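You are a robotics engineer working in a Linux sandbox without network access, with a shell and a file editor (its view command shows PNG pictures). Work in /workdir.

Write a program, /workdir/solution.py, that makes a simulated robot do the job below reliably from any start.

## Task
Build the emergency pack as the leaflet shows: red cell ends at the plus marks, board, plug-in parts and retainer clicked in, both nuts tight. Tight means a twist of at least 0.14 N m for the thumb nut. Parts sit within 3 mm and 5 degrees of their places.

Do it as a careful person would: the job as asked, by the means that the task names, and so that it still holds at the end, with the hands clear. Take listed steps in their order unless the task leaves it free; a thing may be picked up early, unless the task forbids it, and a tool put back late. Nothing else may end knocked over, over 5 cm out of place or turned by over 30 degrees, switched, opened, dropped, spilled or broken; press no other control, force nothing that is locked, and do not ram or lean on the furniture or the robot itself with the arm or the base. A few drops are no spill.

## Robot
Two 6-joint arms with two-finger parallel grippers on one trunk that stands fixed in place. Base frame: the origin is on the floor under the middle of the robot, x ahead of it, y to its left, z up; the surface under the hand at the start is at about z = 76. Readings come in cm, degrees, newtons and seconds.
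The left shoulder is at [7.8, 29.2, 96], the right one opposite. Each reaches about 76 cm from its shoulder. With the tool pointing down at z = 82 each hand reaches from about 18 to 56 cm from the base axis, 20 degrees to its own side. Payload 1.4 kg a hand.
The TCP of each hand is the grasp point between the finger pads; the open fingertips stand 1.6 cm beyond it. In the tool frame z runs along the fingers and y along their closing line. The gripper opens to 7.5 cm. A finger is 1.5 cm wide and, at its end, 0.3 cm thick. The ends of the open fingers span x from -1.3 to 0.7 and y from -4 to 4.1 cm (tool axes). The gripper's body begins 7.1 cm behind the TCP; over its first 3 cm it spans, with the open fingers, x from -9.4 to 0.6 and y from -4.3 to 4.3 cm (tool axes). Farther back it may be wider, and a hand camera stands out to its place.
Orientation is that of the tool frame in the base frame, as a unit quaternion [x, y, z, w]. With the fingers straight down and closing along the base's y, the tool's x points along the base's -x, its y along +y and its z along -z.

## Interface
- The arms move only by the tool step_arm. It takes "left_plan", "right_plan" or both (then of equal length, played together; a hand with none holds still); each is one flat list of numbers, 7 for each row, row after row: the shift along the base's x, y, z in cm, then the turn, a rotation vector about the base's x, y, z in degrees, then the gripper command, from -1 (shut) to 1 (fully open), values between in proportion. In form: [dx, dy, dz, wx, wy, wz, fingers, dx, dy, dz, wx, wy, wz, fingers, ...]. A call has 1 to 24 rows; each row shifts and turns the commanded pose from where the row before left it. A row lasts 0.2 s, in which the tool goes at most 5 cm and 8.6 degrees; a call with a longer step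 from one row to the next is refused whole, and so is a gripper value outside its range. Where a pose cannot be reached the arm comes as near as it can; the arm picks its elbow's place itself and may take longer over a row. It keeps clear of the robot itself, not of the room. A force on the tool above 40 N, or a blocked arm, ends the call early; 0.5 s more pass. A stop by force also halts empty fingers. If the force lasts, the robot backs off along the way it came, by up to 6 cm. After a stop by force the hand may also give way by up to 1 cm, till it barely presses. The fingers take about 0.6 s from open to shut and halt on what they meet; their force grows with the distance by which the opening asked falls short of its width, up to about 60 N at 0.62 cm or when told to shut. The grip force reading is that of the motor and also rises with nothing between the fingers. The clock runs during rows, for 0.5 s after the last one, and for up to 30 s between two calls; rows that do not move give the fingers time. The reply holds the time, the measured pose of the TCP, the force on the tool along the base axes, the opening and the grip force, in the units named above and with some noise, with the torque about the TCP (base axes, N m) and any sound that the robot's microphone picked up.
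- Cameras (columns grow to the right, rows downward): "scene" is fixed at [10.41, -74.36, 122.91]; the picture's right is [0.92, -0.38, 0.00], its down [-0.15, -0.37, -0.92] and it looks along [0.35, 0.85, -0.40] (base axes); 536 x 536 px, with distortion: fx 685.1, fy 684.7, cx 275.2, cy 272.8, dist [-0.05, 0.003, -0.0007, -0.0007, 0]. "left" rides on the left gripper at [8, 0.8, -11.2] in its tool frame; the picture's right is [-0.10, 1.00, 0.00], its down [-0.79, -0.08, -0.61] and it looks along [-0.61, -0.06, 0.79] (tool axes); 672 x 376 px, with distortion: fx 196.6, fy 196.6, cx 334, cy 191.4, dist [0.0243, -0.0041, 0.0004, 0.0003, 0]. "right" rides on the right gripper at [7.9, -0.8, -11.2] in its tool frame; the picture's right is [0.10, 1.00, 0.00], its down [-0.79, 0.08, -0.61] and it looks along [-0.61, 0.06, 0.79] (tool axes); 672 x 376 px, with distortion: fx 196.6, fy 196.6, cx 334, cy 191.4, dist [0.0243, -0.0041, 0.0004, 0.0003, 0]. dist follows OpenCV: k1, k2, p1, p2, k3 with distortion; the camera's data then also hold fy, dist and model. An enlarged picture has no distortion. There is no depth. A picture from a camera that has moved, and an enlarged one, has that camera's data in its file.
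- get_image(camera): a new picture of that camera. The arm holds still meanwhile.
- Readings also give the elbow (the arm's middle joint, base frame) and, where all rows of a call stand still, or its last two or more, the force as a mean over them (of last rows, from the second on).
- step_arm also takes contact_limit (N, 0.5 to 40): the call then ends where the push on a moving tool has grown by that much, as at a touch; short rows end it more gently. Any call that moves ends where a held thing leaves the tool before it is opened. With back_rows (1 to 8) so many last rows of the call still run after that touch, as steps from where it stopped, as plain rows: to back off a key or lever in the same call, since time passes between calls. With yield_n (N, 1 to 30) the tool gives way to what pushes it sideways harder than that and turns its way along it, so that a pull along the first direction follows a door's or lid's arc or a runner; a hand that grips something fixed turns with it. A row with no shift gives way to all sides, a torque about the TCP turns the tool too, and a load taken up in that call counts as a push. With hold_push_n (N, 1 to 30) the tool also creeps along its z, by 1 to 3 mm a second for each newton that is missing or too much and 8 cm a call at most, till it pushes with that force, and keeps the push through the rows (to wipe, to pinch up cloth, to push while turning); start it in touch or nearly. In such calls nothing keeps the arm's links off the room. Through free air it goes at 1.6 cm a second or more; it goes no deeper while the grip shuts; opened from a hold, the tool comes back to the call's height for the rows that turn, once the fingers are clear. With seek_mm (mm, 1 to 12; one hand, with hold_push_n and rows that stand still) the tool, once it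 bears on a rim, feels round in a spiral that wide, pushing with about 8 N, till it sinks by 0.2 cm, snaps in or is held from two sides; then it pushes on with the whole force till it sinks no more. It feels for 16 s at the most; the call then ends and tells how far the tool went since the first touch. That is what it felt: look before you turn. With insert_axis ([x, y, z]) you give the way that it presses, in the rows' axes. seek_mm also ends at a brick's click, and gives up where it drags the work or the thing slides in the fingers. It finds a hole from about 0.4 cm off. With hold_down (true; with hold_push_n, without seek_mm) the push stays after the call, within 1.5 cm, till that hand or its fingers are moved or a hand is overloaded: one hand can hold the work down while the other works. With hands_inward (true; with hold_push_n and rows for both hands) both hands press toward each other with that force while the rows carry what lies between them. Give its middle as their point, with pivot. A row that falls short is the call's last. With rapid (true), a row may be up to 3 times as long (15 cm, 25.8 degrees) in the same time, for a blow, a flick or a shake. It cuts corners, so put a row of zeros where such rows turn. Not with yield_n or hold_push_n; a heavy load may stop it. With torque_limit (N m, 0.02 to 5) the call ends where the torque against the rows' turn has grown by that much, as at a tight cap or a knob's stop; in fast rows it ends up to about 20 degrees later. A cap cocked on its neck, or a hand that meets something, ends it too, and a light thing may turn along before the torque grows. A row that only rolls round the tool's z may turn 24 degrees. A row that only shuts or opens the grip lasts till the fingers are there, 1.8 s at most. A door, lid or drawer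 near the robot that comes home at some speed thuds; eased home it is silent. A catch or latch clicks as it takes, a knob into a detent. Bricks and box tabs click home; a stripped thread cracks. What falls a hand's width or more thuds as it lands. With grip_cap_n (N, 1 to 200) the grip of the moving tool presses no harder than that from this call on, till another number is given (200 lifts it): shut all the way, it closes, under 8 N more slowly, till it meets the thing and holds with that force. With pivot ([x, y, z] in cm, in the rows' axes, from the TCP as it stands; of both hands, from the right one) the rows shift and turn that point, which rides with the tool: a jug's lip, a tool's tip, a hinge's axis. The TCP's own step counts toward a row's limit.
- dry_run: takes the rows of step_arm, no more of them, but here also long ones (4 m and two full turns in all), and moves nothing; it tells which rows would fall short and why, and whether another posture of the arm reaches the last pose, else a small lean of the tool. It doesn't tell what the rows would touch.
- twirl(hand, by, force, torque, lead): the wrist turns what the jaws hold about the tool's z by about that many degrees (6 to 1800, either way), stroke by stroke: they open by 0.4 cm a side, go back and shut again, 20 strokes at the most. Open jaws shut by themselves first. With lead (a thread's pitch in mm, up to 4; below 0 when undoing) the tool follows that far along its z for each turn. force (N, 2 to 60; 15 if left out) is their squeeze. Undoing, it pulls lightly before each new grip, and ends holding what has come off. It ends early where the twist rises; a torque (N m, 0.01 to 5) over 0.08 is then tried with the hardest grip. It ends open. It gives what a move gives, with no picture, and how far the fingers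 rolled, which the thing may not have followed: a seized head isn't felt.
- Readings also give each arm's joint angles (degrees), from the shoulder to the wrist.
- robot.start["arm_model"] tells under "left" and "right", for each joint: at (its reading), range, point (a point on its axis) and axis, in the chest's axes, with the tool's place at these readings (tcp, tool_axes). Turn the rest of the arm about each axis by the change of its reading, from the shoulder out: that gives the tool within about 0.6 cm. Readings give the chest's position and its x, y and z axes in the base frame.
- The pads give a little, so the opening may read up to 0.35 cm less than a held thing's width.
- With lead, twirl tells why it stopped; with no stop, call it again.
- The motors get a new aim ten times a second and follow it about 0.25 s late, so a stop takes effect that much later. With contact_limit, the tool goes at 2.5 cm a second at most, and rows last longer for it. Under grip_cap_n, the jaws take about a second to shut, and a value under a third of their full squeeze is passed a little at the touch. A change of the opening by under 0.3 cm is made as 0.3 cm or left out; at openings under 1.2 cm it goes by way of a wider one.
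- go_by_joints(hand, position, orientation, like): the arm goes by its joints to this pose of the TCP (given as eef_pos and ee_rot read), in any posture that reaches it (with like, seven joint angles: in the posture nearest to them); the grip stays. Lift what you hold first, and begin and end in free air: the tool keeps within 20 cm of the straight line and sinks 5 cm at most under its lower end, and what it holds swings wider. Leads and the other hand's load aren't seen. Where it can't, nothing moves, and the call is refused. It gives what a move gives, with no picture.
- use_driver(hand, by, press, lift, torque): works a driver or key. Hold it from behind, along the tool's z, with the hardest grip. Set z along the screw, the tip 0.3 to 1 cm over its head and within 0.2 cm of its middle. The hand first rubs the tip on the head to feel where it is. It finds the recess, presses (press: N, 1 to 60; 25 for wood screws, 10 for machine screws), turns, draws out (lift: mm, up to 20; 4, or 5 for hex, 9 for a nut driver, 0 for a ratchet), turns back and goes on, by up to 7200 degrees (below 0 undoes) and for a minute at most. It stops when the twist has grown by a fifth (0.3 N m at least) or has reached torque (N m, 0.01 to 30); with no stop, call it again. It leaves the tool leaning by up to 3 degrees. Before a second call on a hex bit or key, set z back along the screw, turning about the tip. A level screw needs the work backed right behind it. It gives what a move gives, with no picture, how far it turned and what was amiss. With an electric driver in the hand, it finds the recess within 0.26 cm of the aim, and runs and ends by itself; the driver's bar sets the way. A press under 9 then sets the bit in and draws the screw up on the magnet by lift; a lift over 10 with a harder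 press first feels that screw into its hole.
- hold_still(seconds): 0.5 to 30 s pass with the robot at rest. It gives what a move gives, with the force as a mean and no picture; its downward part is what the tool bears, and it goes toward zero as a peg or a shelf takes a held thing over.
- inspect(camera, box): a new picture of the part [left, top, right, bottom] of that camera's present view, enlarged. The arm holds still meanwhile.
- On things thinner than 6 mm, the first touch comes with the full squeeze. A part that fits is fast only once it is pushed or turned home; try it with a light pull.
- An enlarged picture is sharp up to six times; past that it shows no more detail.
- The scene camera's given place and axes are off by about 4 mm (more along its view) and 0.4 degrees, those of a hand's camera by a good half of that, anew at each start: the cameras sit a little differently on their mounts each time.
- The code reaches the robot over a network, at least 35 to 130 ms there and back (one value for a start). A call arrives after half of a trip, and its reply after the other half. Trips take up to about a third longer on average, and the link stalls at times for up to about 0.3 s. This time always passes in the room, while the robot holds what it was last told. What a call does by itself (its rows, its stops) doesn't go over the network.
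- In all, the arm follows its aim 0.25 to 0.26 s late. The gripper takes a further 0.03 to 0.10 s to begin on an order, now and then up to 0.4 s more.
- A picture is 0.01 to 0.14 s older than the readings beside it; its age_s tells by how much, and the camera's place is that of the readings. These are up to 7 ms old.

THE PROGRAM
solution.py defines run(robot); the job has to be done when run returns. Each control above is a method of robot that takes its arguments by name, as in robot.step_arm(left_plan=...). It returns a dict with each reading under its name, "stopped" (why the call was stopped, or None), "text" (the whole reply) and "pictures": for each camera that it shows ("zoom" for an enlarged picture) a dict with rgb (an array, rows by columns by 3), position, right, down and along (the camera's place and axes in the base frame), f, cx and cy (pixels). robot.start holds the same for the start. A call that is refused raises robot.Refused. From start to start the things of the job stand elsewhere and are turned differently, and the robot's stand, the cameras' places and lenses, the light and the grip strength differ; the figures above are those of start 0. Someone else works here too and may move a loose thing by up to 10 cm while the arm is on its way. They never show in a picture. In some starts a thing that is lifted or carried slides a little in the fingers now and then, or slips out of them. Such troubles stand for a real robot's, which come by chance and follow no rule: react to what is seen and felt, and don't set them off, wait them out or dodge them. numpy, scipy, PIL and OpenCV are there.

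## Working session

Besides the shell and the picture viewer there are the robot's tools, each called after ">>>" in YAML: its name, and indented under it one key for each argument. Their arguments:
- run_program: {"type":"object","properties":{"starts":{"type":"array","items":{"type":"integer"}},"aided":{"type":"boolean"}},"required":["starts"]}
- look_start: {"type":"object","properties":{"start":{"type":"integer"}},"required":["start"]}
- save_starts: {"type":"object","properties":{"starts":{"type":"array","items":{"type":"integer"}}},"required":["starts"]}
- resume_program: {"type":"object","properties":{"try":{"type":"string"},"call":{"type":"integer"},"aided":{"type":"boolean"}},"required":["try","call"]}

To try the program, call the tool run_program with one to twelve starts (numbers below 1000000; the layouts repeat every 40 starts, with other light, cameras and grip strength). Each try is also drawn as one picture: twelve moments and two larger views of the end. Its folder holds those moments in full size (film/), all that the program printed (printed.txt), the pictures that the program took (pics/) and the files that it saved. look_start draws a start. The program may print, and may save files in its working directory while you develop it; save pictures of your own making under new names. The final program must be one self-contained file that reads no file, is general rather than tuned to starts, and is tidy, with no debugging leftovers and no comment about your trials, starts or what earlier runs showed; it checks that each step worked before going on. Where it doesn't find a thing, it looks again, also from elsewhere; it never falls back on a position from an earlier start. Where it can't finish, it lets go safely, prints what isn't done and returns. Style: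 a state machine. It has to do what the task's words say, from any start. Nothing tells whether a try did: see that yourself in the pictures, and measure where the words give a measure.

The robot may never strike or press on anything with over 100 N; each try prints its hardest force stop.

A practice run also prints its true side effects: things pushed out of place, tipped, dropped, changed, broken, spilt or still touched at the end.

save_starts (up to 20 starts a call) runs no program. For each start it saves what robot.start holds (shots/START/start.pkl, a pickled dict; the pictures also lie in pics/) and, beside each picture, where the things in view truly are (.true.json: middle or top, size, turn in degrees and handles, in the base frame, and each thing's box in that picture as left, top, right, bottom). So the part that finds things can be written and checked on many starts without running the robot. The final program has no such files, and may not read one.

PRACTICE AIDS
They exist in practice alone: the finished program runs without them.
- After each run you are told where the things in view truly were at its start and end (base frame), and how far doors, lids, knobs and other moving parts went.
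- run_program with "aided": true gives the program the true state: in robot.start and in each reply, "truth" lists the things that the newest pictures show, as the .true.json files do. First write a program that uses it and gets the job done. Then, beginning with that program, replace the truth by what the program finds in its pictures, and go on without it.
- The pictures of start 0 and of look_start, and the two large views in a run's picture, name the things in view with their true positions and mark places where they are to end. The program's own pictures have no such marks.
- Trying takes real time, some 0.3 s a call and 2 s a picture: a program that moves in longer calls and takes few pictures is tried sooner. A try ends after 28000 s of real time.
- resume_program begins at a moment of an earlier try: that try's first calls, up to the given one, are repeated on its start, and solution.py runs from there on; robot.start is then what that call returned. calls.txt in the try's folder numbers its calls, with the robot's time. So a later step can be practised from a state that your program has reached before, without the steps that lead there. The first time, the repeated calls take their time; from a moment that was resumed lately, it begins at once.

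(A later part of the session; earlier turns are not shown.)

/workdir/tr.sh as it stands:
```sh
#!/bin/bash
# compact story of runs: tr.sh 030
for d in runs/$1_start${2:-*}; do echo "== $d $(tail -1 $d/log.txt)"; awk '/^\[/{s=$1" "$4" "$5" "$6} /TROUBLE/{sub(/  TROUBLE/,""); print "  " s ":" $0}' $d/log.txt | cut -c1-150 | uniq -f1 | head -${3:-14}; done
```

```bash
cd /workdir && cat src/j_bench.py && sed -n 150,314p src/i_colours.py
```

```text
# ------------------------------------------------------------------- bench

LEAFLET_HALF, LEAFLET_LEAN, LEAFLET_TOP, LEAFLET_DEPTH = 21.0, 13.4, 26.5, 19.3
FLOORS = {"block": 0.6, "rest": 0.4, "case": 0.4, "board": 0.2, "cover": 2.6}      # above each one's foot


class Bench:
    """What is known about the table and the things on it."""

    def __init__(self):
        self.things = all_things()
        self.case = self.things["case"]
        self.leaflet, self.leaflet_doubt = None, 4.0
        self.table, self.table_corners = np.zeros(CHART_CELLS, bool), None

    def map_out(self, top):
        """Find the leaflet and the table's edges in a top view; tells whether they show."""
        self.leaflet = find_leaflet(top)
        if self.leaflet is None:
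            return False
        inside = [apply(thing.pose, thing.kind.hull) for thing in self.placed()]
        self.table_corners = find_table(top, np.vstack(inside + [apply(self.leaflet, rectangle(0, 9, -21, 21, 0))]))
        (near, right, _), (far, left, _) = self.table_corners
        chart = np.zeros(CHART_CELLS, np.uint8)
        paint(chart, rectangle(max(near, 19), min(far, self.leaflet[0, 3] + 12), max(right, -52), min(left, 52), 0), 1)
        self.table = chart > 0
        return True

    def lost(self):
        return [thing for thing in self.things.values() if thing.pose is None and not thing.fitted and not thing.missing]

    def lose_near(self, place, reach):
        """Give up what is known of the loose things near a place."""
        for thing in self.loose():
            if np.linalg.norm((apply(thing.pose, thing.kind.hull) - place)[:, :2], axis=1).min() < reach:
                thing.lose()

    def placed(self, without=()):
        return [thing for thing in self.things.values()
                if thing.pose is not None and not thing.held and thing not in without]

    def neighbours(self, things, among):
        """Those of some things that lie close to these, the nearest first."""
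        points = np.vstack([np.full((1, 2), NEVER)] + [apply(thing.pose, thing.kind.hull)[:, :2] for thing in things])
        apart = {other: cKDTree(points).query(apply(other.pose, other.kind.hull)[:, :2])[0].min()
                 for other in among if other not in things}
        return [other for other in sorted(apart, key=apart.get) if apart[other] < 5]

    def loose(self):
        return [thing for thing in self.placed() if thing.host is not None and not thing.fitted]

    def adopt(self, part):
        """Take a loose cell or nut that is found in a part's seat for that part; tells whether there is one."""
        for twin in self.loose():
            if twin.kind is part.kind and part.kind.name in ("cell", "nut") and not part.fitted:
                off = np.abs(twin.pose - part.home)[:3, 3] / [1, 1, 1 if part.kind.name == "cell" else 2.5]
                if off.max() < 0.35 and part.kind.turn_between(twin.pose, part.home) < 5:
                    part.level = twin.pose[2, 3]
                    part.swap(twin)
                    part.fitted = True
        return part.done

    def leaflet_solids(self):
        grow = self.leaflet_doubt
        for step in np.arange(0, LEAFLET_LEAN, 0.5):
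            height = LEAFLET_TOP * (step + 0.5) / LEAFLET_LEAN
            yield apply(self.leaflet, rectangle(step - grow, LEAFLET_DEPTH + grow, -LEAFLET_HALF - grow,
                                                LEAFLET_HALF + grow, height))

    def ground(self, without=(), reserved=None, layer=0.0):
        """The heights of all but some things. A layer over the whole table stands for what may lie elsewhere."""
        solids = [apply(thing.pose, corners) for thing in self.placed(without) for corners, _ in thing.kind.shape.solids]
        if self.leaflet is not None:
            solids += self.leaflet_solids()
        if self.lost():
            layer = max(layer, 3.0)
        if layer:
            solids.append(rectangle(0, 100, -75, 75, TABLE_Z + layer))
        return Ground(solids, self.table, reserved)

    def parts(self, thing):
        return [part for part in self.things.values() if part.host is thing and part.fitted]

    def family(self, thing):
        """A thing and all that is fitted to it."""
        return [thing] + [member for part in self.parts(thing) for member in self.family(part)]

    def assembly(self, thing):
        """The shape of a thing with all that is fitted to it."""
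        if not self.parts(thing):
            return thing.kind.shape
        shape = Shape().add(thing.kind.shape)
        for part in self.parts(thing):
            shape.add(self.assembly(part), part.seat, part.done)
        return shape

    def spread(self, thing, shift, turn):
        """How far a thing that has not been lifted may lie from where it was seen."""
        flat = self.flattened(thing.kind, thing.pose)[0] < 0.5 or thing.fitted
        tilt = 0.6 if flat else 5.0
        return spread_about(thing.pose, thing.middle, [shift, shift, 0.15 if flat else 0.2], [tilt, tilt, turn])

    def screen(self, view, points, without):
        """Tell a view which other things may hide these points."""
        eye, middle = view.camera[:3, 3], points.mean(0)
        view.screens = view.screens[:view.own_screens]
        for thing in self.placed(without):
            others = apply(thing.pose, thing.kind.hull)
            beside = np.linalg.norm(np.cross(others - eye, unit(middle - eye)), axis=1).min()
            if beside < np.linalg.norm(points - middle, axis=1).max() + 1:
                view.screens.append((thing.kind.shape, inv(view.camera) @ thing.pose, -0.03))

    def open_ground(self, top, kind, everywhere=False):
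        """For each spot of a top view, how likely a lost thing of this kind is to show there (0 to 1)."""
        chance = np.zeros(top.rgb.shape[:2], np.float32)
        (near, right, _), (far, left, _) = self.table_corners
        fill(chance, top.project(rectangle(near - 3, far, right, left, TABLE_Z)), 1)
        for glow, value in ((2.5, 0.3), (0.6, 0)):
            for thing in self.placed():
                fixture = thing.name in FIXTURES and kind.name not in FIXTURES
                if (thing.kind is kind or not (everywhere or fixture)) and (not value or thing.name in MARKS):
                    corners = apply(thing.pose, thing.kind.hull)
                    fill(chance, top.project((corners[:, None] + circle(0, 0, glow, 0, 8)).reshape(-1, 3)), value)
        behind = np.vstack([rectangle(-0.5, 0, -21.5, 21.5, 0), rectangle(39, 40, -35, 35, 0)])
        fill(chance, top.project(apply(self.leaflet, behind)), 0)
        return chance

    def floor(self, kind, places):
        """The height of the table, or of the flat things on it, where a smaller thing of this kind lies."""
        heights = np.full(np.shape(places)[:-1], TABLE_Z)
        for thing in self.placed():
            if thing.name in FLOORS and thing.kind.radius > kind.radius:
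                inside = (np.abs(apply(inv(thing.pose), places)) < thing.kind.corners.max(0))[..., :2].all(-1)
                heights = np.maximum(heights, inside * (thing.pose[2, 3] + FLOORS[thing.name]))
        return heights

    def top_views(self, views):
        """Top views at the heights of small parts."""
        return [top_view(views, TABLE_Z + z, functools.partial(self.floor, KINDS["cell"])) for z in (0.6, 1.3)]

    def level_case(self):
        self.case.move(self.flattened(self.case.kind, self.case.pose)[1])

    def flattened(self, kind, T):
        """How far a pose is tilted, and the same pose made to lie flat on its floor."""
        level, middle = kind.squared(T), apply(T, kind.centre)
        lie = max(kind.lies, key=lambda lie: lie[2] @ level[2, :3])
        R = level[:3, :3] @ lie.T
        flat = kind.lying(rz(heading([R[0, 0] + R[1, 1], R[1, 0] - R[0, 1]])) @ lie, middle, self.floor(kind, middle))
        return angle_between(lie[2], level[2, :3]), flat @ inv(level) @ T

    def settled(self, kind, T):
        """A measured pose, made to lie flat on its floor where it nearly does."""
        tilt, flat = self.flattened(kind, T)
        sunk = apply(flat, kind.centre)[2] - apply(T, kind.centre)[2]
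        return flat if tilt < min(3.5, 15 / kind.radius) and sunk > -0.3 else shifted(T, max(sunk, 0) * Z)


VIEW_TURNS = grid(range(-100, 101, 25), (-30, -15, 0, 15, 30, 45), (-22, 0, 22))
VIEW_AXES = np.array([tool_down(yaw, lean) @ rx(tilt) for yaw, lean, tilt in VIEW_TURNS])
SHUT_HAND = np.vstack([BODY_POINTS, place_fingers(0.3, 0)[::6]])


def viewpoints(arm, ground, points, distances=(18, 23, 29, 36, 45), clearance=3.0):
    """Tool poses from which the hand's camera shows these points, with the ways it then looks and the costs."""
    target, mount = points.mean(0), arm.kinematics.mount
    axes = np.repeat(rz(heading(target - arm_base(arm.side))) @ VIEW_AXES, len(distances), 0)
    distance = np.tile(distances, len(VIEW_AXES))
    sights = axes @ mount[:3, :3] @ unit([0, -0.42, 1])
    tools = np.tile(np.eye(4), (len(axes), 1, 1))
    tools[:, :3, :3], tools[:, :3, 3] = axes, target - sights * distance[:, None] - axes @ mount[:3, 3]
    costs = reach_cost(arm, ground, tools) + 0.09 * distance + 5 * (1 + sights[:, 2])
    hand = carried(tools, SHUT_HAND)
    costs += NEVER * (ground.above(ground.wide, hand) < clearance) + 0.5 * np.maximum(21 - hand[..., 0].min(1), 0)
    cameras = tools @ mount
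    seen = (points - cameras[:, None, :3, 3]) @ cameras[:, :3, :3]
    u, v = (seen[..., :2] / np.maximum(seen[..., 2:], 0.1)).transpose(2, 0, 1)
    costs += 8 * ((np.abs(u) > 1.5) | (v < -0.9) | (v > np.minimum(np.abs(u) * 1.4, 0.55) - 0.13)).mean(1)
    rays = target - sights[:, None] * np.linspace(1, 16, 30)[:, None]
    costs += 4 * (ground.above(ground.heights, rays) < 0) * (target[2] > ground.heights[chart_cells(target)])
    costs += np.nan_to_num(np.abs(inverse(arm.side, tools) - arm.q).max(1)) / 90
    usable = np.flatnonzero(costs < NEVER)
    return tools[usable], sights[usable], costs[usable]
    strength = np.zeros(len(steps))
    for slope in np.arange(-0.03, 0.031, 0.005):
        depth = start + steps[:, None] + slope * (offsets - offsets.mean())
        points = depth[..., None] * outward + offsets[:, None] * along + TABLE_Z * Z
        inner, outer = (np.log(top.colours(top.project(points + k * outward)) + 8) for k in (-0.4, 0.4))
        strength = np.maximum(strength, np.percentile(np.abs(inner - outer).max(2), 35, axis=1))
    edges = np.flatnonzero(strength > 0.035)
    return steps[edges[0]] if len(edges) else None


def find_table(top, inside):
    """Two corners of the table's top, as far as its edges show round some points that lie on it."""
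    corners = np.array([inside.min(0) - 15 * Y, inside.max(0) + 15 * Y]) * [1, 1, 0]
    for row, outward, limit in ((0, -X, -TRUNK_X), (0, -Y, 66), (1, Y, 66), (1, X, 90)):
        start = corners[row] @ outward
        way = first_edge(top, start + 1, outward, corners, limit - start - 1) if limit > start + 2 else None
        corners[row] += outward * (max(limit - start, 0) if way is None else way)
    return corners


def paints(name):
    """The coloured patches of a kind of thing, the foremost last: a colour, and the corners of a solid or a face."""
    solids = [corners for corners, _ in SHAPES[name].solids]
    if name == "cell":
        return list(zip(("green", "red"), solids))
    if name == "board":
        frames = [(PART_COLOURS[part], rectangle(x - 0.86, x + 0.86, -half_y - 0.72, half_y + 0.72, 0.2))
                  for part, (x, _, half_y) in PLUGS.items() if part != "lamp"]
        return [("green", solids[0])] + frames + [("gold", solids[2])]
    if name == "cover":
        return [("white", solids[0]), ("green", rectangle(*LABEL_ENDS, 0.67, 2.3, 2.6))]
    if name == "case":
        return [("white", corners) for corners in solids[:5]]
    return [(PART_COLOURS[name], corners) for corners in solids if name in PART_COLOURS]


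PART_COLOURS = {"selector": "blue", "fuse": "brown", "mains": "orange", "lamp": "grey", "button": "gold",
                "nut": "gold", "retainer": "black"}
PAINTS = {name: paints(name) for name in SHAPES}


class Silhouette:
    """Compares the coloured patches of a kind of thing, at trial poses, with a picture."""

    def __init__(self, view, kind, place):
        self.view, self.kind = view, kind
        scale = view.scale(place)
        self.shrink = min(1.0, 25 / math.sqrt(kind.radius) / scale)
        self.scale = scale * self.shrink
        self.colours = list(dict.fromkeys(colour for colour, _ in PAINTS[kind.name]))
        self.maps = [cv2.resize((2 * likeness(view, colour, scale) - 1) * view.clear(), None, fx=self.shrink,
                                fy=self.shrink, interpolation=cv2.INTER_AREA) for colour in self.colours]

    def match(self, T, reach=0.0):
        """The area that agrees less that which doesn't, the whole area, and the pose slid by up to `reach`."""
        patches = [(self.view.project(apply(T, corners)) + 0.5) * self.shrink - 0.5
                   for _, corners in PAINTS[self.kind.name]]
        low, high = np.floor(np.vstack(patches).min(0)), np.ceil(np.vstack(patches).max(0))
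        size, slide = np.minimum(high - low + 1, 600).astype(int), int(reach * self.scale)
        labels = np.zeros(size[::-1], np.uint8)
        for (colour, _), pixels in zip(PAINTS[self.kind.name], patches):
            fill(labels, pixels - low, 1 + self.colours.index(colour))
        move = np.column_stack([np.eye(2), slide - low])
        total = sum(cv2.matchTemplate(cv2.warpAffine(values, move, tuple(map(int, size + 2 * slide))),
                                      np.float32(labels == k + 1), cv2.TM_CCORR) for k, values in enumerate(self.maps))
        _, best, _, step = cv2.minMaxLoc(total)
        middle = apply(T, self.kind.centre)
        there = self.view.on_plane(self.view.project(middle) + (np.array(step) - slide) / self.shrink, middle[2])
        area = self.scale ** -2
        return best * area, max(np.count_nonzero(labels), 1) * area, shifted(T, there - middle) if slide else T


class Guess:
    """A pose that a thing may have, and how well the pictures so far bear it out."""

    def __init__(self, kind, T, spread):
        self.kind, self.pose, self.spread = kind, T, spread
        self.silhouettes, self.supports, self.agreed, self.areas = [], [], [], []

    def refine(self, silhouette, reach):
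        """Fit it to one more picture."""
        spread = self.spread + spread_about(self.pose, apply(self.pose, self.kind.centre), 0.1, 0.5)
        fit = find_shape(self.kind.shape, self.pose, silhouette.view, spread, reach)
        self.pose, self.spread = fit.pose, np.linalg.inv(fit.information)
        agreed, area, _ = silhouette.match(fit.pose) if silhouette.colours else (1.0, 1.0, None)
        self.silhouettes.append(silhouette)
        self.supports.append(fit.support - 0.3 * belied(self.kind, fit.pose, silhouette.view))
        self.agreed.append(agreed)
        self.areas.append(area)
        return self

    def tipped(self):
        """Guesses that begin tipped from this one, as a thing is when it leans on another."""
        middle, guesses = apply(self.pose, self.kind.centre), []
        for way, angle in grid(range(0, 360, 45), (16, 32) if self.kind.radius < SMALL else (8,)):
            T = pose(middle, rot(angle * rz(way) @ X)) @ pose(-middle) @ self.pose
            guesses.append(Guess(self.kind, T, spread_about(T, middle, 0.5, 10.0)))
            for silhouette in self.silhouettes:
                guesses[-1].refine(silhouette, 0.5)
        return guesses

    def merit(self, area=0.0):
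        """Up to 1; `area` is how much of the thing's colour there is to explain."""
        agreement = sum(self.agreed) / max(sum(self.areas), area)
        lacking = max((-0.15 if self.kind.name == "lamp" else 0.25) - agreement, 0)
        return np.mean(self.supports) + (0.1 * (agreement - 0.5) - 0.4 * lacking) * (self.kind.radius < SMALL)


def first_guesses(view, kind, place, floor, reach=2.0):
    """The poses in which a thing of this kind near `place` would look most like the picture."""
    silhouette = Silhouette(view, kind, place)
    poses, step = [], min(12, (18 if kind.radius < SMALL else 40) / kind.radius)
    for lie in kind.lies:
        upright = lie[2, 2] ** 2 > 0.5
        span = 1 if upright and kind.name == "nut" else 360 / len(kind.turns) if upright else 360
        poses += [kind.lying(rz(a) @ lie, place, floor) for a in np.arange(0, span, step)]
    rankings = [search_edges(kind.shape, poses, view, reach, 5, len(poses))]
    if silhouette.colours:
        rankings.append(sorted(((score, T) for score, _, T in (silhouette.match(T, reach) for T in poses)),
                               key=lambda item: -item[0]))
    chosen = []
    for ranked in rankings:
        best = []
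        for _, T in ranked:
            if len(best) < 2 + len(kind.lies) and all(kind.turn_between(T, other) > 17 for other in best):
                best.append(T)
        chosen += best
    lean = 1.0 if kind.name in FIXTURES else 12.0
    rise = 0.04 * lean * (1 if floor == TABLE_Z else 2)
    return [Guess(kind, T, spread_about(T, apply(T, kind.centre), [1, 1, rise], [lean, lean, 12]))
            .refine(silhouette, 0.3) for T in chosen]


def ranked_guesses(guesses):
    area = max(sum(guess.agreed) for guess in guesses)
    return sorted(((guess.merit(area), guess) for guess in guesses), key=lambda item: -item[0])


def likely_places(tops, kind, allowed):
    """Where the top views show the colour of this kind of thing, the likeliest place first."""
    if kind.radius > SMALL:
        if kind.name in FIXTURES:
            light, warmth, green = tops[0].tints()
            coloured = np.uint8((np.hypot(warmth, green) > 0.15) | (green > 0.03))
            values = np.where(cv2.dilate(coloured, np.ones((3, 3))), 0.3, np.clip(-35 * green - light, 0, 1))
        else:
            values = likeness(tops[kind.name != "board"], PAINTS[kind.name][0][0], 4)
            values = cv2.morphologyEx(np.float32(values), cv2.MORPH_CLOSE, np.ones((9, 9)))
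        (x, y, _), edge = kind.corners.max(0), 1.5
        inner = x * y / ((x + edge) * (y + edge) - x * y)
        boxes = [(-x, x, -y, y, 1 + inner), (-x - edge, x + edge, -y - edge, y + edge, -1 - inner)]
        matches = best_matches(tops[0], values * (allowed > 0), boxes, range(0, 180, 5))
        return [T[:3, 3] for score, T in itertools.islice(matches, 4) if score > 0.1]
    colour, blur = PAINTS[kind.name][0][0], 1.2 * kind.radius
    maps = [np.float32(likeness(top, colour, 4)) * (allowed > 0) for top in tops]
    maps = np.array([cv2.GaussianBlur(m, (0, 0), blur) - cv2.GaussianBlur(m, (0, 0), 3 * blur) for m in maps])
    values, places = maps.max(0) * (allowed if colour == "grey" else np.float32(allowed > 0)), []
    while len(places) < 7:
        _, best, _, pixel = cv2.minMaxLoc(values)
        if best < 0.04:
            break
        top = tops[maps[:, pixel[1], pixel[0]].argmax()]
        places.append(top.on_plane(pixel, top.camera[2, 3] - 2000))
        cv2.circle(values, pixel, int(4 * kind.radius + 3), 0, -1)
    return places
```

>>> run_program:
  starts: [20,21,22,23,24,25,26,27,28,29,30,31]

```text
start 20: the simulator could not run this start; take another

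start 21: the simulator could not run this start; take another

start 22: the program ran to its end; ended at 2846 s after 1714 calls; force stops 0; side effects: none; picture: runs/036_start22/film.png
truly, at the start (base frame, cm): pack case middle [42.0, 2.0, 78.5], turned -94.0 degrees; battery cell middle [41.3, -16.2, 76.7], turned 134.0 degrees; battery cell middle [48.5, -24.5, 76.7], turned 160.0 degrees; battery cell middle [27.0, -31.1, 76.7], turned -172.0 degrees; pack cover middle [31.3, 5.0, 77.3], turned -88.0 degrees; control board middle [54.1, -26.9, 77.0], turned 110.0 degrees; fuse carrier middle [54.9, 29.0, 76.5], turned -22.0 degrees; current selector middle [52.8, 20.6, 76.6], turned -30.0 degrees; test button middle [49.8, 16.6, 76.5], turned 153.0 degrees; lamp terminal middle [27.9, 29.8, 76.5], turned 86.0 degrees; mains terminal middle [52.9, 10.0, 76.5], turned 2.0 degrees; cell retainer middle [45.5, 27.1, 78.0], turned -114.0 degrees; thumb nut middle [32.2, -16.0, 76.6], turned -121.0 degrees; thumb nut middle [32.9, -28.9, 76.6], turned 30.0 degrees; cell rest middle [41.0, -25.0, 76.8], turned -90.0 degrees; kitting block middle [41.6, 32.0, 76.6], turned -97.0 degrees
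truly, at the end (base frame, cm): pack case middle [43.1, 2.7, 78.5], turned -96.0 degrees; battery cell middle [43.5, 7.4, 77.2], turned -96.0 degrees; battery cell middle [43.7, 10.2, 77.2], turned -96.0 degrees; pack cover middle [43.1, 2.7, 78.7], turned -96.0 degrees; control board middle [42.6, -1.6, 77.7], turned -96.0 degrees; current selector middle [43.0, 1.9, 77.9], turned 84.0 degrees; test button middle [42.4, -3.6, 78.6], turned -96.0 degrees; lamp terminal middle [42.2, -5.6, 77.9], turned -96.0 degrees; mains terminal middle [42.0, -7.6, 77.9], turned 84.0 degrees; cell retainer middle [43.8, 10.2, 77.8], turned -96.0 degrees; thumb nut middle [41.8, -9.9, 80.6], turned 77.0 degrees; thumb nut middle [44.3, 15.4, 80.6], turned -170.0 degrees; kitting block middle [41.6, 32.0, 76.6], turned -97.0 degrees; cell rest middle [41.0, -25.0, 76.8], turned -90.0 degrees
The pack is built.

start 23: the simulator could not run this start; take another

start 24: the program ran to its end; ended at 2953 s after 1788 calls; force stops 0; side effects: none; picture: runs/036_start24/film.png
truly, at the start (base frame, cm): pack case middle [49.5, 12.2, 78.5], turned -104.0 degrees; battery cell middle [44.8, -6.3, 76.7], turned -100.0 degrees; battery cell middle [46.2, -17.1, 77.5], turned -86.0 degrees; battery cell middle [46.5, -21.0, 77.5], turned -86.0 degrees; pack cover middle [33.8, 14.4, 77.3], turned -83.0 degrees; control board middle [57.4, -14.3, 77.0], turned -116.0 degrees; fuse carrier middle [68.1, 53.2, 76.5], turned 165.0 degrees; current selector middle [38.0, 32.1, 76.6], turned 6.0 degrees; test button middle [52.9, 33.8, 77.1], turned 154.0 degrees; lamp terminal middle [60.6, 18.1, 76.5], turned 133.0 degrees; mains terminal middle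 [38.8, 37.2, 76.5], turned -152.0 degrees; cell retainer middle [48.4, 49.0, 77.5], turned -55.0 degrees; thumb nut middle [34.6, -4.7, 76.6], turned -76.0 degrees; thumb nut middle [37.6, -18.1, 76.6], turned 27.0 degrees; kitting block middle [52.7, 39.3, 76.6], turned -97.0 degrees; cell rest middle [46.2, -17.0, 76.8], turned -86.0 degrees
truly, at the end (base frame, cm): pack case middle [43.9, 14.4, 78.5], turned -117.0 degrees; battery cell middle [48.6, 23.6, 77.2], turned -117.0 degrees; battery cell middle [47.3, 21.0, 77.2], turned -117.0 degrees; battery cell middle [46.0, 18.5, 77.2], turned -117.0 degrees; pack cover middle [44.0, 14.4, 78.7], turned -117.0 degrees; control board middle [41.8, 10.5, 77.7], turned -117.0 degrees; current selector middle [43.5, 13.7, 77.9], turned 62.0 degrees; test button middle [40.9, 8.7, 78.6], turned 62.0 degrees; lamp terminal middle [40.0, 6.9, 77.9], turned -117.0 degrees; mains terminal middle [39.1, 5.1, 77.9], turned -118.0 degrees; cell retainer middle [47.3, 21.1, 77.8], turned 63.0 degrees; thumb nut middle [38.0, 3.1, 80.6], turned 153.0 degrees; thumb nut middle [49.7, 25.7, 80.6], turned 141.0 degrees; kitting block middle [52.7, 39.3, 76.6], turned -97.0 degrees; cell rest middle [46.2, -17.0, 76.8], turned -86.0 degrees
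The pack is built.

start 25: the program ran to its end; ended at 3212 s after 2146 calls; force stops 0; side effects: none; picture: runs/036_start25/film.png
truly, at the start (base frame, cm): pack case middle [53.0, 5.4, 78.5], turned -99.0 degrees; battery cell middle [43.5, -18.6, 77.1], turned 45.0 degrees; battery cell middle [37.5, -25.0, 76.7], turned 131.0 degrees; battery cell middle [45.7, -38.1, 76.7], turned -5.0 degrees; pack cover middle [38.0, 2.0, 77.3], turned -92.0 degrees; control board middle [61.3, -22.8, 77.0], turned 52.0 degrees; fuse carrier middle [34.2, 29.8, 76.5], turned 90.0 degrees; current selector middle [55.5, 27.8, 77.2], turned 54.0 degrees; test button middle [66.7, 33.3, 76.5], turned -53.0 degrees; lamp terminal middle [31.4, 11.6, 76.5], turned 31.0 degrees; mains terminal middle [63.4, 15.7, 76.5], turned 64.0 degrees; cell retainer middle [44.2, 19.3, 76.9], turned 79.0 degrees; thumb nut middle [33.3, -16.5, 76.6], turned -99.0 degrees; thumb nut middle [39.7, -40.1, 76.6], turned -164.0 degrees; cell rest middle [47.9, -25.5, 76.8], turned -88.0 degrees; kitting block middle [50.2, 33.3, 76.6], turned -92.0 degrees
truly, at the end (base frame, cm): pack case middle [41.8, 1.0, 78.5], turned -138.0 degrees; battery cell middle [45.3, 4.1, 77.2], turned -138.0 degrees; battery cell middle [49.4, 7.9, 77.2], turned -138.0 degrees; battery cell middle [47.3, 6.0, 77.2], turned -138.0 degrees; pack cover middle [41.9, 1.0, 78.7], turned -138.0 degrees; control board middle [38.5, -2.0, 77.7], turned -138.0 degrees; fuse carrier middle [42.8, 1.9, 77.9], turned -138.0 degrees; test button middle [37.0, -3.3, 78.6], turned 41.0 degrees; lamp terminal middle [35.5, -4.7, 77.9], turned -138.0 degrees; mains terminal middle [34.1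, -6.0, 77.9], turned 42.0 degrees; cell retainer middle [47.3, 6.0, 77.8], turned 42.0 degrees; thumb nut middle [32.3, -7.5, 80.6], turned 111.0 degrees; thumb nut middle [51.2, 9.5, 80.6], turned 134.0 degrees; kitting block middle [50.2, 33.3, 76.6], turned -92.0 degrees; cell rest middle [47.9, -25.5, 76.8], turned -89.0 degrees
The pack is built.

start 26: the program ran to its end; ended at 3251 s after 2021 calls; force stops 0; side effects: none; picture: runs/036_start26/film.png
truly, at the start (base frame, cm): pack case middle [46.1, -10.6, 78.5], turned 85.0 degrees; battery cell middle [41.7, -29.2, 77.5], turned -92.0 degrees; battery cell middle [41.6, -33.3, 77.5], turned -92.0 degrees; battery cell middle [28.1, -38.7, 76.7], turned -101.0 degrees; pack cover middle [26.8, 2.4, 77.3], turned 92.0 degrees; control board middle [62.2, -32.8, 77.0], turned -54.0 degrees; fuse carrier middle [52.9, 37.3, 76.5], turned 143.0 degrees; current selector middle [56.7, 2.2, 76.6], turned 43.0 degrees; test button middle [34.0, 4.6, 76.5], turned -101.0 degrees; lamp terminal middle [65.0, 23.6, 76.5], turned -151.0 degrees; mains terminal middle [57.0, -8.1, 76.5], turned -46.0 degrees; cell retainer middle [35.2, 14.5, 77.4], turned -121.0 degrees; thumb nut middle [31.0, -24.2, 76.6], turned -148.0 degrees; thumb nut middle [30.5, -29.4, 76.6], turned -64.0 degrees; cell rest middle [41.6, -33.2, 76.8], turned -92.0 degrees; kitting block middle [44.3, 22.4, 76.6], turned -90.0 degrees
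truly, at the end (base frame, cm): pack case middle [41.3, -7.5, 78.5], turned 80.0 degrees; battery cell middle [39.6, -17.7, 77.2], turned 80.0 degrees; battery cell middle [40.0, -14.9, 77.2], turned 80.0 degrees; battery cell middle [40.5, -12.1, 77.2], turned 80.0 degrees; pack cover middle [41.3, -7.5, 78.7], turned 80.0 degrees; control board middle [42.1, -3.2, 77.7], turned 80.0 degrees; fuse carrier middle [41.1, -8.9, 77.9], turned 81.0 degrees; current selector middle [41.5, -6.8, 77.9], turned 81.0 degrees; test button middle [42.4, -1.2, 78.6], turned 79.0 degrees; cell retainer middle [40.0, -14.9, 77.8], turned 80.0 degrees; thumb nut middle [39.1, -20.1, 80.6], turned 33.0 degrees; thumb nut middle [43.5, 5.0, 80.6], turned -179.0 degrees; cell rest middle [41.5, -33.2, 76.8], turned -92.0 degrees; kitting block middle [44.3, 22.5, 76.6], turned -90.0 degrees
The pack is built.

start 27: the program ran to its end; ended at 3174 s after 2046 calls; force stops 0; side effects: none; picture: runs/036_start27/film.png
truly, at the start (base frame, cm): pack case middle [50.4, 2.3, 78.5], turned 83.0 degrees; battery cell middle [53.0, -20.3, 76.7], turned -18.0 degrees; battery cell middle [34.7, -11.8, 76.7], turned -72.0 degrees; battery cell middle [35.3, -23.5, 76.7], turned -79.0 degrees; pack cover middle [33.6, 20.7, 77.3], turned -87.0 degrees; control board middle [57.9, -29.3, 77.0], turned 77.0 degrees; fuse carrier middle [68.7, 37.9, 76.5], turned -36.0 degrees; current selector middle [46.5, 29.4, 77.2], turned 176.0 degrees; test button middle [32.2, 1.8, 76.5], turned -127.0 degrees; lamp terminal middle [52.3, 34.1, 77.1], turned -119.0 degrees; mains terminal middle [54.4, 51.1, 76.5], turned 45.0 degrees; cell retainer middle [44.5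, 37.3, 77.3], turned 135.0 degrees; thumb nut middle [41.1, 1.1, 76.6], turned 20.0 degrees; thumb nut middle [39.4, -18.4, 76.6], turned -62.0 degrees; cell rest middle [47.0, -24.9, 76.8], turned -83.0 degrees; kitting block middle [53.3, 32.1, 76.6], turned -92.0 degrees
truly, at the end (base frame, cm): pack case middle [33.6, 19.7, 78.5], turned 85.0 degrees; battery cell middle [32.7, 9.4, 77.2], turned -95.0 degrees; battery cell middle [32.9, 12.2, 77.2], turned 85.0 degrees; battery cell middle [33.2, 14.9, 77.2], turned 85.0 degrees; pack cover middle [33.6, 19.7, 78.7], turned 85.0 degrees; control board middle [34.0, 24.0, 77.7], turned 85.0 degrees; fuse carrier middle [33.5, 18.3, 77.9], turned -95.0 degrees; test button middle [34.1, 26.0, 78.6], turned 85.0 degrees; mains terminal middle [34.5, 30.0, 77.9], turned 85.0 degrees; cell retainer middle [32.9, 12.2, 77.8], turned -95.0 degrees; thumb nut middle [34.7, 32.3, 80.6], turned -56.0 degrees; thumb nut middle [32.5, 7.0, 80.6], turned -165.0 degrees; cell rest middle [47.0, -24.9, 76.8], turned -83.0 degrees; kitting block middle [53.8, 32.2, 76.6], turned -91.0 degrees
The pack is built.

start 28: the program ran to its end; ended at 2748 s after 1715 calls; force stops 0; side effects: none; picture: runs/036_start28/film.png
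truly, at the start (base frame, cm): pack case middle [44.7, 2.3, 78.5], turned 83.0 degrees; battery cell middle [41.9, -14.1, 76.7], turned 90.0 degrees; battery cell middle [47.2, -23.3, 76.7], turned 179.0 degrees; battery cell middle [41.1, -28.6, 77.5], turned -73.0 degrees; pack cover middle [33.1, 3.5, 77.3], turned -93.0 degrees; control board middle [55.9, -26.9, 77.0], turned -109.0 degrees; fuse carrier middle [64.1, 27.5, 76.5], turned 84.0 degrees; current selector middle [43.1, 28.0, 77.0], turned -37.0 degrees; test button middle [59.7, 12.6, 76.5], turned 68.0 degrees; lamp terminal middle [26.7, 5.3, 76.5], turned -95.0 degrees; mains terminal middle [55.6, 1.3, 76.5], turned 130.0 degrees; cell retainer middle [33.8, 43.7, 77.0], turned -148.0 degrees; thumb nut middle [26.2, -9.7, 76.6], turned 136.0 degrees; thumb nut middle [29.2, -23.7, 76.6], turned -153.0 degrees; cell rest middle [40.0, -24.8, 76.8], turned -73.0 degrees; kitting block middle [37.0, 32.6, 76.6], turned -119.0 degrees
truly, at the end (base frame, cm): pack case middle [44.1, 7.2, 78.5], turned 75.0 degrees; battery cell middle [42.2, 0.0, 77.2], turned 75.0 degrees; battery cell middle [41.5, -2.8, 77.2], turned 75.0 degrees; battery cell middle [42.9, 2.7, 77.2], turned -105.0 degrees; pack cover middle [44.1, 7.3, 78.7], turned 75.0 degrees; control board middle [45.3, 11.4, 77.7], turned 75.0 degrees; fuse carrier middle [43.8, 5.8, 77.9], turned 75.0 degrees; current selector middle [44.3, 7.9, 77.9], turned -104.0 degrees; test button middle [45.8, 13.3, 78.6], turned -15.0 degrees; lamp terminal middle [46.3, 15.3, 77.9], turned 75.0 degrees; mains terminal middle [46.8, 17.2, 77.9], turned 75.0 degrees; cell retainer middle [42.2, -0.1, 77.8], turned -105.0 degrees; thumb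 nut middle [47.5, 19.4, 80.6], turned -164.0 degrees; thumb nut middle [40.8, -5.1, 80.6], turned 15.0 degrees; kitting block middle [37.6, 32.9, 76.6], turned -119.0 degrees; cell rest middle [40.0, -24.8, 76.8], turned -73.0 degrees
The pack is built.

start 29: the program ran to its end; ended at 2823 s after 1694 calls; force stops 0; side effects: none; picture: runs/036_start29/film.png
truly, at the start (base frame, cm): pack case middle [47.3, 8.0, 78.5], turned -93.0 degrees; battery cell middle [54.3, -10.3, 76.7], turned 1.0 degrees; battery cell middle [58.9, -11.4, 76.7], turned -4.0 degrees; battery cell middle [46.1, -32.9, 76.7], turned 156.0 degrees; pack cover middle [33.3, 16.2, 77.3], turned 100.0 degrees; control board middle [65.1, -20.2, 77.0], turned -100.0 degrees; fuse carrier middle [55.7, 18.1, 76.5], turned 64.0 degrees; current selector middle [58.1, 10.7, 76.6], turned 29.0 degrees; test button middle [63.2, 29.5, 76.5], turned -140.0 degrees; lamp terminal middle [50.7, 55.5, 76.5], turned 68.0 degrees; mains terminal middle [44.0, 34.0, 76.9], turned -135.0 degrees; cell retainer middle [46.7, 40.4, 77.5], turned -12.0 degrees; thumb nut middle [33.6, -11.1, 76.6], turned -28.0 degrees; thumb nut middle [34.4, -26.7, 76.6], turned 31.0 degrees; cell rest middle [46.0, -20.0, 76.8], turned -90.0 degrees; kitting block middle [51.9, 34.1, 76.6], turned -92.0 degrees
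truly, at the end (base frame, cm): pack case middle [45.8, 7.5, 78.5], turned 88.0 degrees; battery cell middle [45.6, -0.1, 77.2], turned 88.0 degrees; battery cell middle [45.7, 2.7, 77.2], turned 88.0 degrees; battery cell middle [45.5, -2.9, 77.2], turned 88.0 degrees; pack cover middle [45.9, 7.6, 78.7], turned 88.0 degrees; control board middle [46.0, 11.9, 77.7], turned 87.0 degrees; fuse carrier middle [45.7, 6.1, 77.9], turned -93.0 degrees; current selector middle [45.8, 8.3, 77.9], turned -93.0 degrees; test button middle [46.1, 13.9, 78.6], turned -4.0 degrees; lamp terminal middle [46.2, 15.9, 77.9], turned 87.0 degrees; cell retainer middle [45.5, 0.0, 77.8], turned -93.0 degrees; thumb nut middle [46.4, 20.2, 80.6], turned 119.0 degrees; thumb nut middle [45.3, -5.2, 80.6], turned 79.0 degrees; kitting block middle [51.9, 34.1, 76.6], turned -92.0 degrees; cell rest middle [46.0, -20.0, 76.8], turned -90.0 degrees
The pack is built.

start 30: the simulator could not run this start; take another

start 31: the simulator could not run this start; take another
```

```bash
cd /workdir && ./tr.sh 036 && cat src/f_parts.py | sed -n 1,120p
```

```text
== runs/036_start20   examine [ 56.25 -31.76  76.  ] ['board']
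== runs/036_start21 [132] t=145 cpu=41 LOCATE 
== runs/036_start22 END calls 1714 t=2846 cpu=345 real=4500
  [525] PICK mains : the mains is not where it was
  [816] CARRY button : the left arm was stopped in row 9 (left hand): the held thing left the tool; the commanded pose is now the measured one
== runs/036_start23 [71] t=48 cpu=14 CALIBRATE 
== runs/036_start24 END calls 1788 t=2953 cpu=351 real=4586
  [455] DRAG fuse : there is no way to go on with the fuse
== runs/036_start25 END calls 2146 t=3212 cpu=394 real=5200
  [486] PICK selector : the selector is not where it was
== runs/036_start26 END calls 2021 t=3251 cpu=409 real=5042
  [290] PICK case : the fingers meet something beside the case
  [326] CARRY case : the right arm was stopped in row 4 (right hand): the held thing left the tool; the commanded pose is now the measured one
  [885] PICK lamp : the lamp is not where it was
== runs/036_start27 END calls 2046 t=3174 cpu=402 real=4872
  [883] PICK button : the fingers meet something beside the button
  [1222] PICK retainer : the retainer is not where it was
== runs/036_start28 END calls 1715 t=2748 cpu=341 real=4485
  [1017] CARRY cell 3: the right arm was stopped in row 18 (right hand): the held thing left the tool; the commanded pose is now the measured one
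== runs/036_start29 END calls 1694 t=2823 cpu=363 real=4522
  [1670] CHECK nut 2: the case is not where it was
== runs/036_start30 [134] t=145 cpu=100 LOCATE 
== runs/036_start31 [70] t=45 cpu=14 CALIBRATE 


# ------------------------------------------------------------------- parts

def finger_points():
    """Points on the rims of both fingers: x, z, side, share of the spare opening, and thickness."""
    points = []
    for z in (1.6, 1.35, 1.1, 0.8, 0.5, 0.2, -0.2, -0.6, -1.1, -1.6, -2.2, -2.9, -3.6, -4.3, -5.0, -5.8):
        back, front, _, outer = (np.interp(-z, -FINGER[:, 0], FINGER[:, k]) for k in range(1, 5))
        back = min(back, np.interp(-z, [-1.6, 5.8], [0.0, -9.5]))
        for x in np.linspace(back, front, 4 if z == 1.6 else 2):
            points += [(x, z, side, share, share * outer) for side in (-1, 1) for share in (0, 0.5, 1)]
    return np.array(points).T


FINGER_POINTS = finger_points()
PINCH = np.array([0.085, 0.0, 1.35])
LINE_OF_SIGHT = np.linspace([7.95, 0, -11.22], PINCH, 18)[:-3]
BODY_POINTS = np.vstack([grid([-9.4, 0.6], np.linspace(-4.3, 4.3, 6), [-7.1, -10.1, -14]),
                         grid(np.linspace(-7.9, -0.9, 5), [-4.3, 4.3], [-7.1]),
                         grid([-8.5, -0.5], [-4, 0, 4], [-18, -22]), grid([3, 5.5], [-1, 1], [-12]),
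                         grid([-1.3, 1.3], [-2.1, 0, 2.1], [-2.2, 0.6]) @ ry(37.7) + [7.95, 0, -11.22]])


def place_fingers(widths, spare):
    """Finger points in the tool frame, as they sweep from `widths` to `spare` more on each side."""
    x, z, side, share, thickness = FINGER_POINTS
    y = side * (np.asarray(widths, float)[..., None] / 2 + share * spare + thickness)
    return np.stack(np.broadcast_arrays(x, y, z), -1)


def carried(poses, points):
    """Points given in the frames of an array of poses."""
    return points @ poses[:, :3, :3].transpose(0, 2, 1) + poses[:, None, :3, 3]


class Kind:
    """What a sort of thing is like: how it can lie, its symmetry and where it can be pinched."""

    def __init__(self, name, rests, others=(), turns=(0,), spin=None, pinches=(), cues=None):
        self.name, self.shape = name, SHAPES[name]
        self.rests = list(rests)                      # rotations in which it may be put down
        self.lies = self.rests + list(others)         # and in which it may be found
        self.turns = [pose(rotation=rz(a)) for a in turns]
        self.spin = spin                              # of a round thing: its axis, and one across it
        self.pinches = pinches                        # point, closing axis, width, depths, cost
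        self.cues = cues                              # x of its cross edges, where the hand's camera has to see one
        self.corners = self.shape.corners()
        low, high = self.corners.min(0), self.corners.max(0)
        self.centre, self.radius = (low + high) / 2, float(np.linalg.norm(high - low) / 2)
        self.reach = float(np.linalg.norm(self.corners[self.corners[:, 2] < 0.2, :2], axis=1).max())     # of its foot
        self.hull = grid(*[np.linspace(a, b, 2 + int((b - a) / 1.5)) for a, b in zip(low, high)])
        self._grasps = None

    def shaped(self, shape):
        """This kind with another shape, as it has with parts fitted."""
        if shape is self.shape:
            return self
        kind = copy.copy(self)
        kind.shape, kind._grasps = shape, None
        return kind

    def lying(self, rotation, place, floor=TABLE_Z):
        """Its pose when it lies so turned, with its middle over `place`."""
        middle = rotation @ self.centre
        return pose([place[0] - middle[0], place[1] - middle[1], floor - (self.corners @ rotation[2]).min()], rotation)

    def turn_between(self, A, B):
        """The angle between two poses, leaving out turns that make no difference."""
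        if self.name in ("cell", "nut"):
            return angle_between(A[:3, :3] @ self.spin[0], B[:3, :3] @ self.spin[0])
        return min(np.linalg.norm(gap(A, B @ turn)[1]) for turn in self.turns)

    def squared(self, T, across=None):
        """The pose of a round thing, spun till its cross axis is level or lies along `across`."""
        if self.spin is None:
            return T
        axis, cross = (T[:3, :3] @ v for v in self.spin)
        if across is None and abs(axis[2]) > 0.8:
            return T
        wanted = np.cross(axis, Z) if across is None else across
        angle = math.degrees(math.atan2(np.cross(cross, wanted) @ axis, cross @ wanted))
        angle = angle if across is None else wrap(2 * angle) / 2
        return T @ pose(rotation=rot(self.spin[0] * angle))

    def grasps(self):
        """Tool poses in the thing's frame, with their widths and costs."""
        if self._grasps is None:
            found = []
            for point, axis, width, depths, cost in self.pinches:
                first = unit(np.cross(axis, Z)) if abs(axis[2]) < 0.9 else X
                for angle, sign, depth in itertools.product(range(0, 360, 5), (-1, 1), depths):
                    z, y = rot(axis * angle) @ first, sign * axis
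                    R = np.column_stack([np.cross(y, z), y, z])
                    cued = self.cues is None or any(1.5 < (x - point[0]) * np.sign(R[0, 0]) < 8.3 for x in self.cues)
                    if cued and (self.lies[1:] or self.spin or z[2] < -0.55):
                        tip = [0.0 if self.name == "nut" else 0.085, 0.0, 1.6 - depth]
                        found.append((pose(point - R @ tip, R), width, cost + max(depths) - depth))
            poses, widths, costs = (np.array(column) for column in zip(*found))
            hand = np.concatenate([place_fingers(widths + 0.26, 0.3),
                                   np.broadcast_to(BODY_POINTS, (len(poses),) + BODY_POINTS.shape)], 1)
            free = np.array([self.shape.depth_inside(p).max() < -0.08 for p in carried(poses, hand)])
            self._grasps = poses[free], widths[free], costs[free]
        return self._grasps


def all_kinds():
    level, on_head = np.eye(3), rx(180)
    wide, narrow = [ry(90), ry(-90)], [rx(90), rx(-90)]
    around = [rz(a) @ X for a in range(0, 180, 30)]
    kinds = [Kind("rest", [level], turns=(0, 180)), Kind("block", [level])]
    for name, (_, half_x, half_y) in PLUGS.items():
        if name == "button":
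            pinches = [((0, 0, z), axis, 1.1, depths, cost) for axis in (X, Y)
                       for z, depths, cost in ((2.0, (0.0, 0.2, 0.35), 0.0), (2.7, (0.3,), 0.2))]
            pinches.append(((0, 0, 1.7), Z, 3.4, (0.0, 0.3), 1.5))
            kinds.append(Kind(name, [level] + wide, [on_head], range(0, 360, 90), (Z, Y), pinches))
        else:
            pinches = [((0, 0, 1.35), Y, 2 * half_y + 0.4, (0.0, 0.15, 0.3), 0.0),
                       ((0, 0, 1.35), X, 2 * half_x + 0.4, (0.0, 0.3), 0.0), ((0, 0, 1.0), Z, 2.0, (0.0, 0.3), 1.0)]
```

View /workdir/runs/036_start28/film.png

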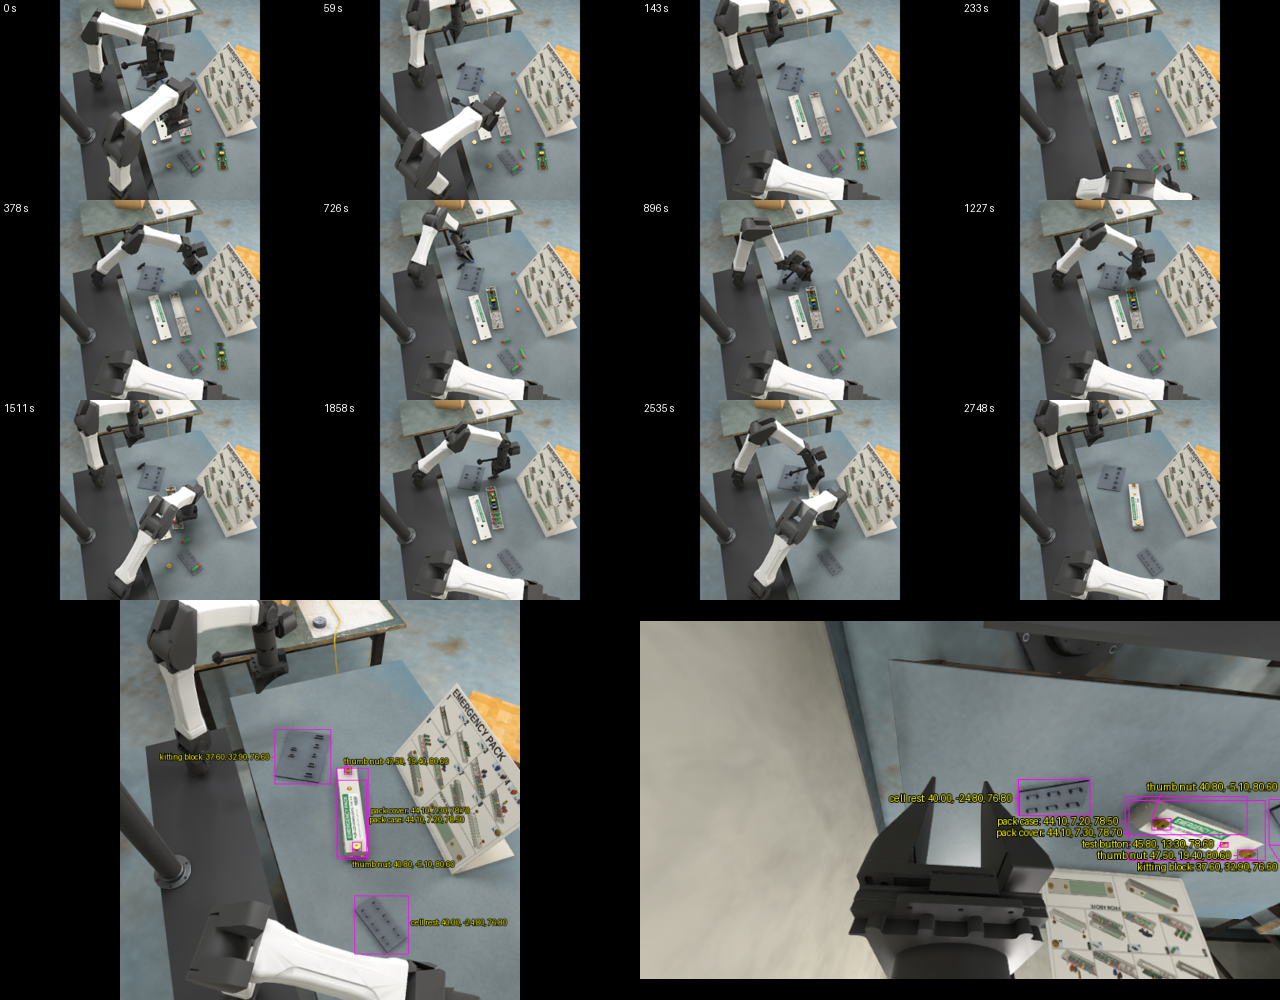

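```bash
cd /workdir && for s in 20 21 23 30 31; do echo == $s; ls -la --time-style=full-iso runs/036_start$s | awk '{print $5,$7,$9}' | tr '\n' ';'; echo; tail -n 3 runs/036_start$s/log.txt | cut -c1-200; cat runs/036_start$s/printed.txt 2>/dev/null | tail -3; done; free -g; cat /sys/fs/cgroup/memory.max /sys/fs/cgroup/memory.peak /sys/fs/cgroup/memory.events 2>/dev/null; nproc; df -h /workdir /tmp | cat; du -sh runs; dmesg 2>/dev/null | tail -5
```

```text
== 20
  ;4096 19:34:47.644410306 .;4096 19:35:38.032408044 ..;12288 19:42:52.344388539 .link;4096 19:34:47.644410306 dbg;590 19:39:21.160398023 log.txt;4096 19:37:58.484790940 pics;0 19:34:46.548410356 printed.txt;62 19:34:46.014133109 solution.py;4096 19:39:04.252398782 st;
   leaflet -87.0 
[128] t=131 cpu=42 LOCATE 
  examine [ 56.25 -31.76  76.  ] ['board']
== 21
  ;4096 19:34:47.568410310 .;4096 19:35:38.032408044 ..;12288 19:38:08.084401305 .link;4096 19:34:47.568410310 dbg;538 19:39:17.812398173 log.txt;4096 19:38:08.064945808 pics;0 19:34:46.288368147 printed.txt;62 19:34:45.757716776 solution.py;4096 19:39:17.900398169 st;
   case 79.7 
   leaflet -88.5 
[132] t=145 cpu=41 LOCATE 
== 23
  ;4096 19:35:10.120409297 .;4096 19:35:38.032408044 ..;12288 19:38:49.564399442 .link;4096 19:35:10.120409297 dbg;50 19:36:56.744404509 log.txt;4096 19:38:49.545653913 pics;0 19:35:09.237300917 printed.txt;62 19:35:08.685381530 solution.py;4096 19:36:56.744404509 st;
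[0] t=0 cpu=1 SURVEY 
[71] t=48 cpu=14 CALIBRATE 
== 30
  ;4096 19:35:37.672408060 .;4096 19:35:38.032408044 ..;12288 19:39:24.576397870 .link;4096 19:35:37.672408060 dbg;529 19:54:17.552357767 log.txt;4096 19:39:24.567444732 pics;0 19:35:36.568821447 printed.txt;62 19:35:35.826295645 solution.py;4096 19:54:17.556357767 st;
   case 90.7 
   leaflet -90.0 
[134] t=145 cpu=100 LOCATE 
== 31
  ;4096 19:35:38.544408021 .;4096 19:35:38.032408044 ..;12288 19:39:31.272397569 .link;4096 19:35:38.544408021 dbg;50 19:37:29.704403028 log.txt;4096 19:39:31.200397572 pics;0 19:35:37.462753250 printed.txt;62 19:35:36.747996825 solution.py;4096 19:37:29.704403028 st;
[0] t=0 cpu=1 SURVEY 
[70] t=45 cpu=14 CALIBRATE 
               total        used        free      shared  buff/cache   available
Mem:               3           0           2           0           1           3
Swap:              0           0           0
2
Filesystem      Size  Used Avail Use% Mounted on
/dev/vda        252G   24G   58G  30% /
/dev/vda        252G   24G   58G  30% /
23G	runs
```

```bash
cd /workdir && for s in 22 24 25 26 27 28 29; do ls runs/036_start$s/dbg/*seat_retainer*.jpg | tail -1; done > tmp/l.txt; cat mont.py | head -20; python3 mont.py tmp/m.png 4 0.6 $(cat tmp/l.txt)
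```

```text
import sys, cv2, numpy as np
def mont(files, out, cols=3, scale=1.0):
    ims=[cv2.imread(f) if isinstance(f,str) else f for f in files]
    ims=[cv2.resize(i,None,fx=scale,fy=scale,interpolation=cv2.INTER_CUBIC if scale>1 else cv2.INTER_AREA) for i in ims]
    h=max(i.shape[0] for i in ims); w=max(i.shape[1] for i in ims)
    rows=(len(ims)+cols-1)//cols
    M=np.zeros((rows*h,cols*w,3),np.uint8)
    for k,i in enumerate(ims):
        M[(k//cols)*h:(k//cols)*h+i.shape[0],(k%cols)*w:(k%cols)*w+i.shape[1]]=i
    cv2.imwrite(out,M)
if __name__=='__main__':
    mont(sys.argv[4:],sys.argv[1],int(sys.argv[2]),float(sys.argv[3]))
```

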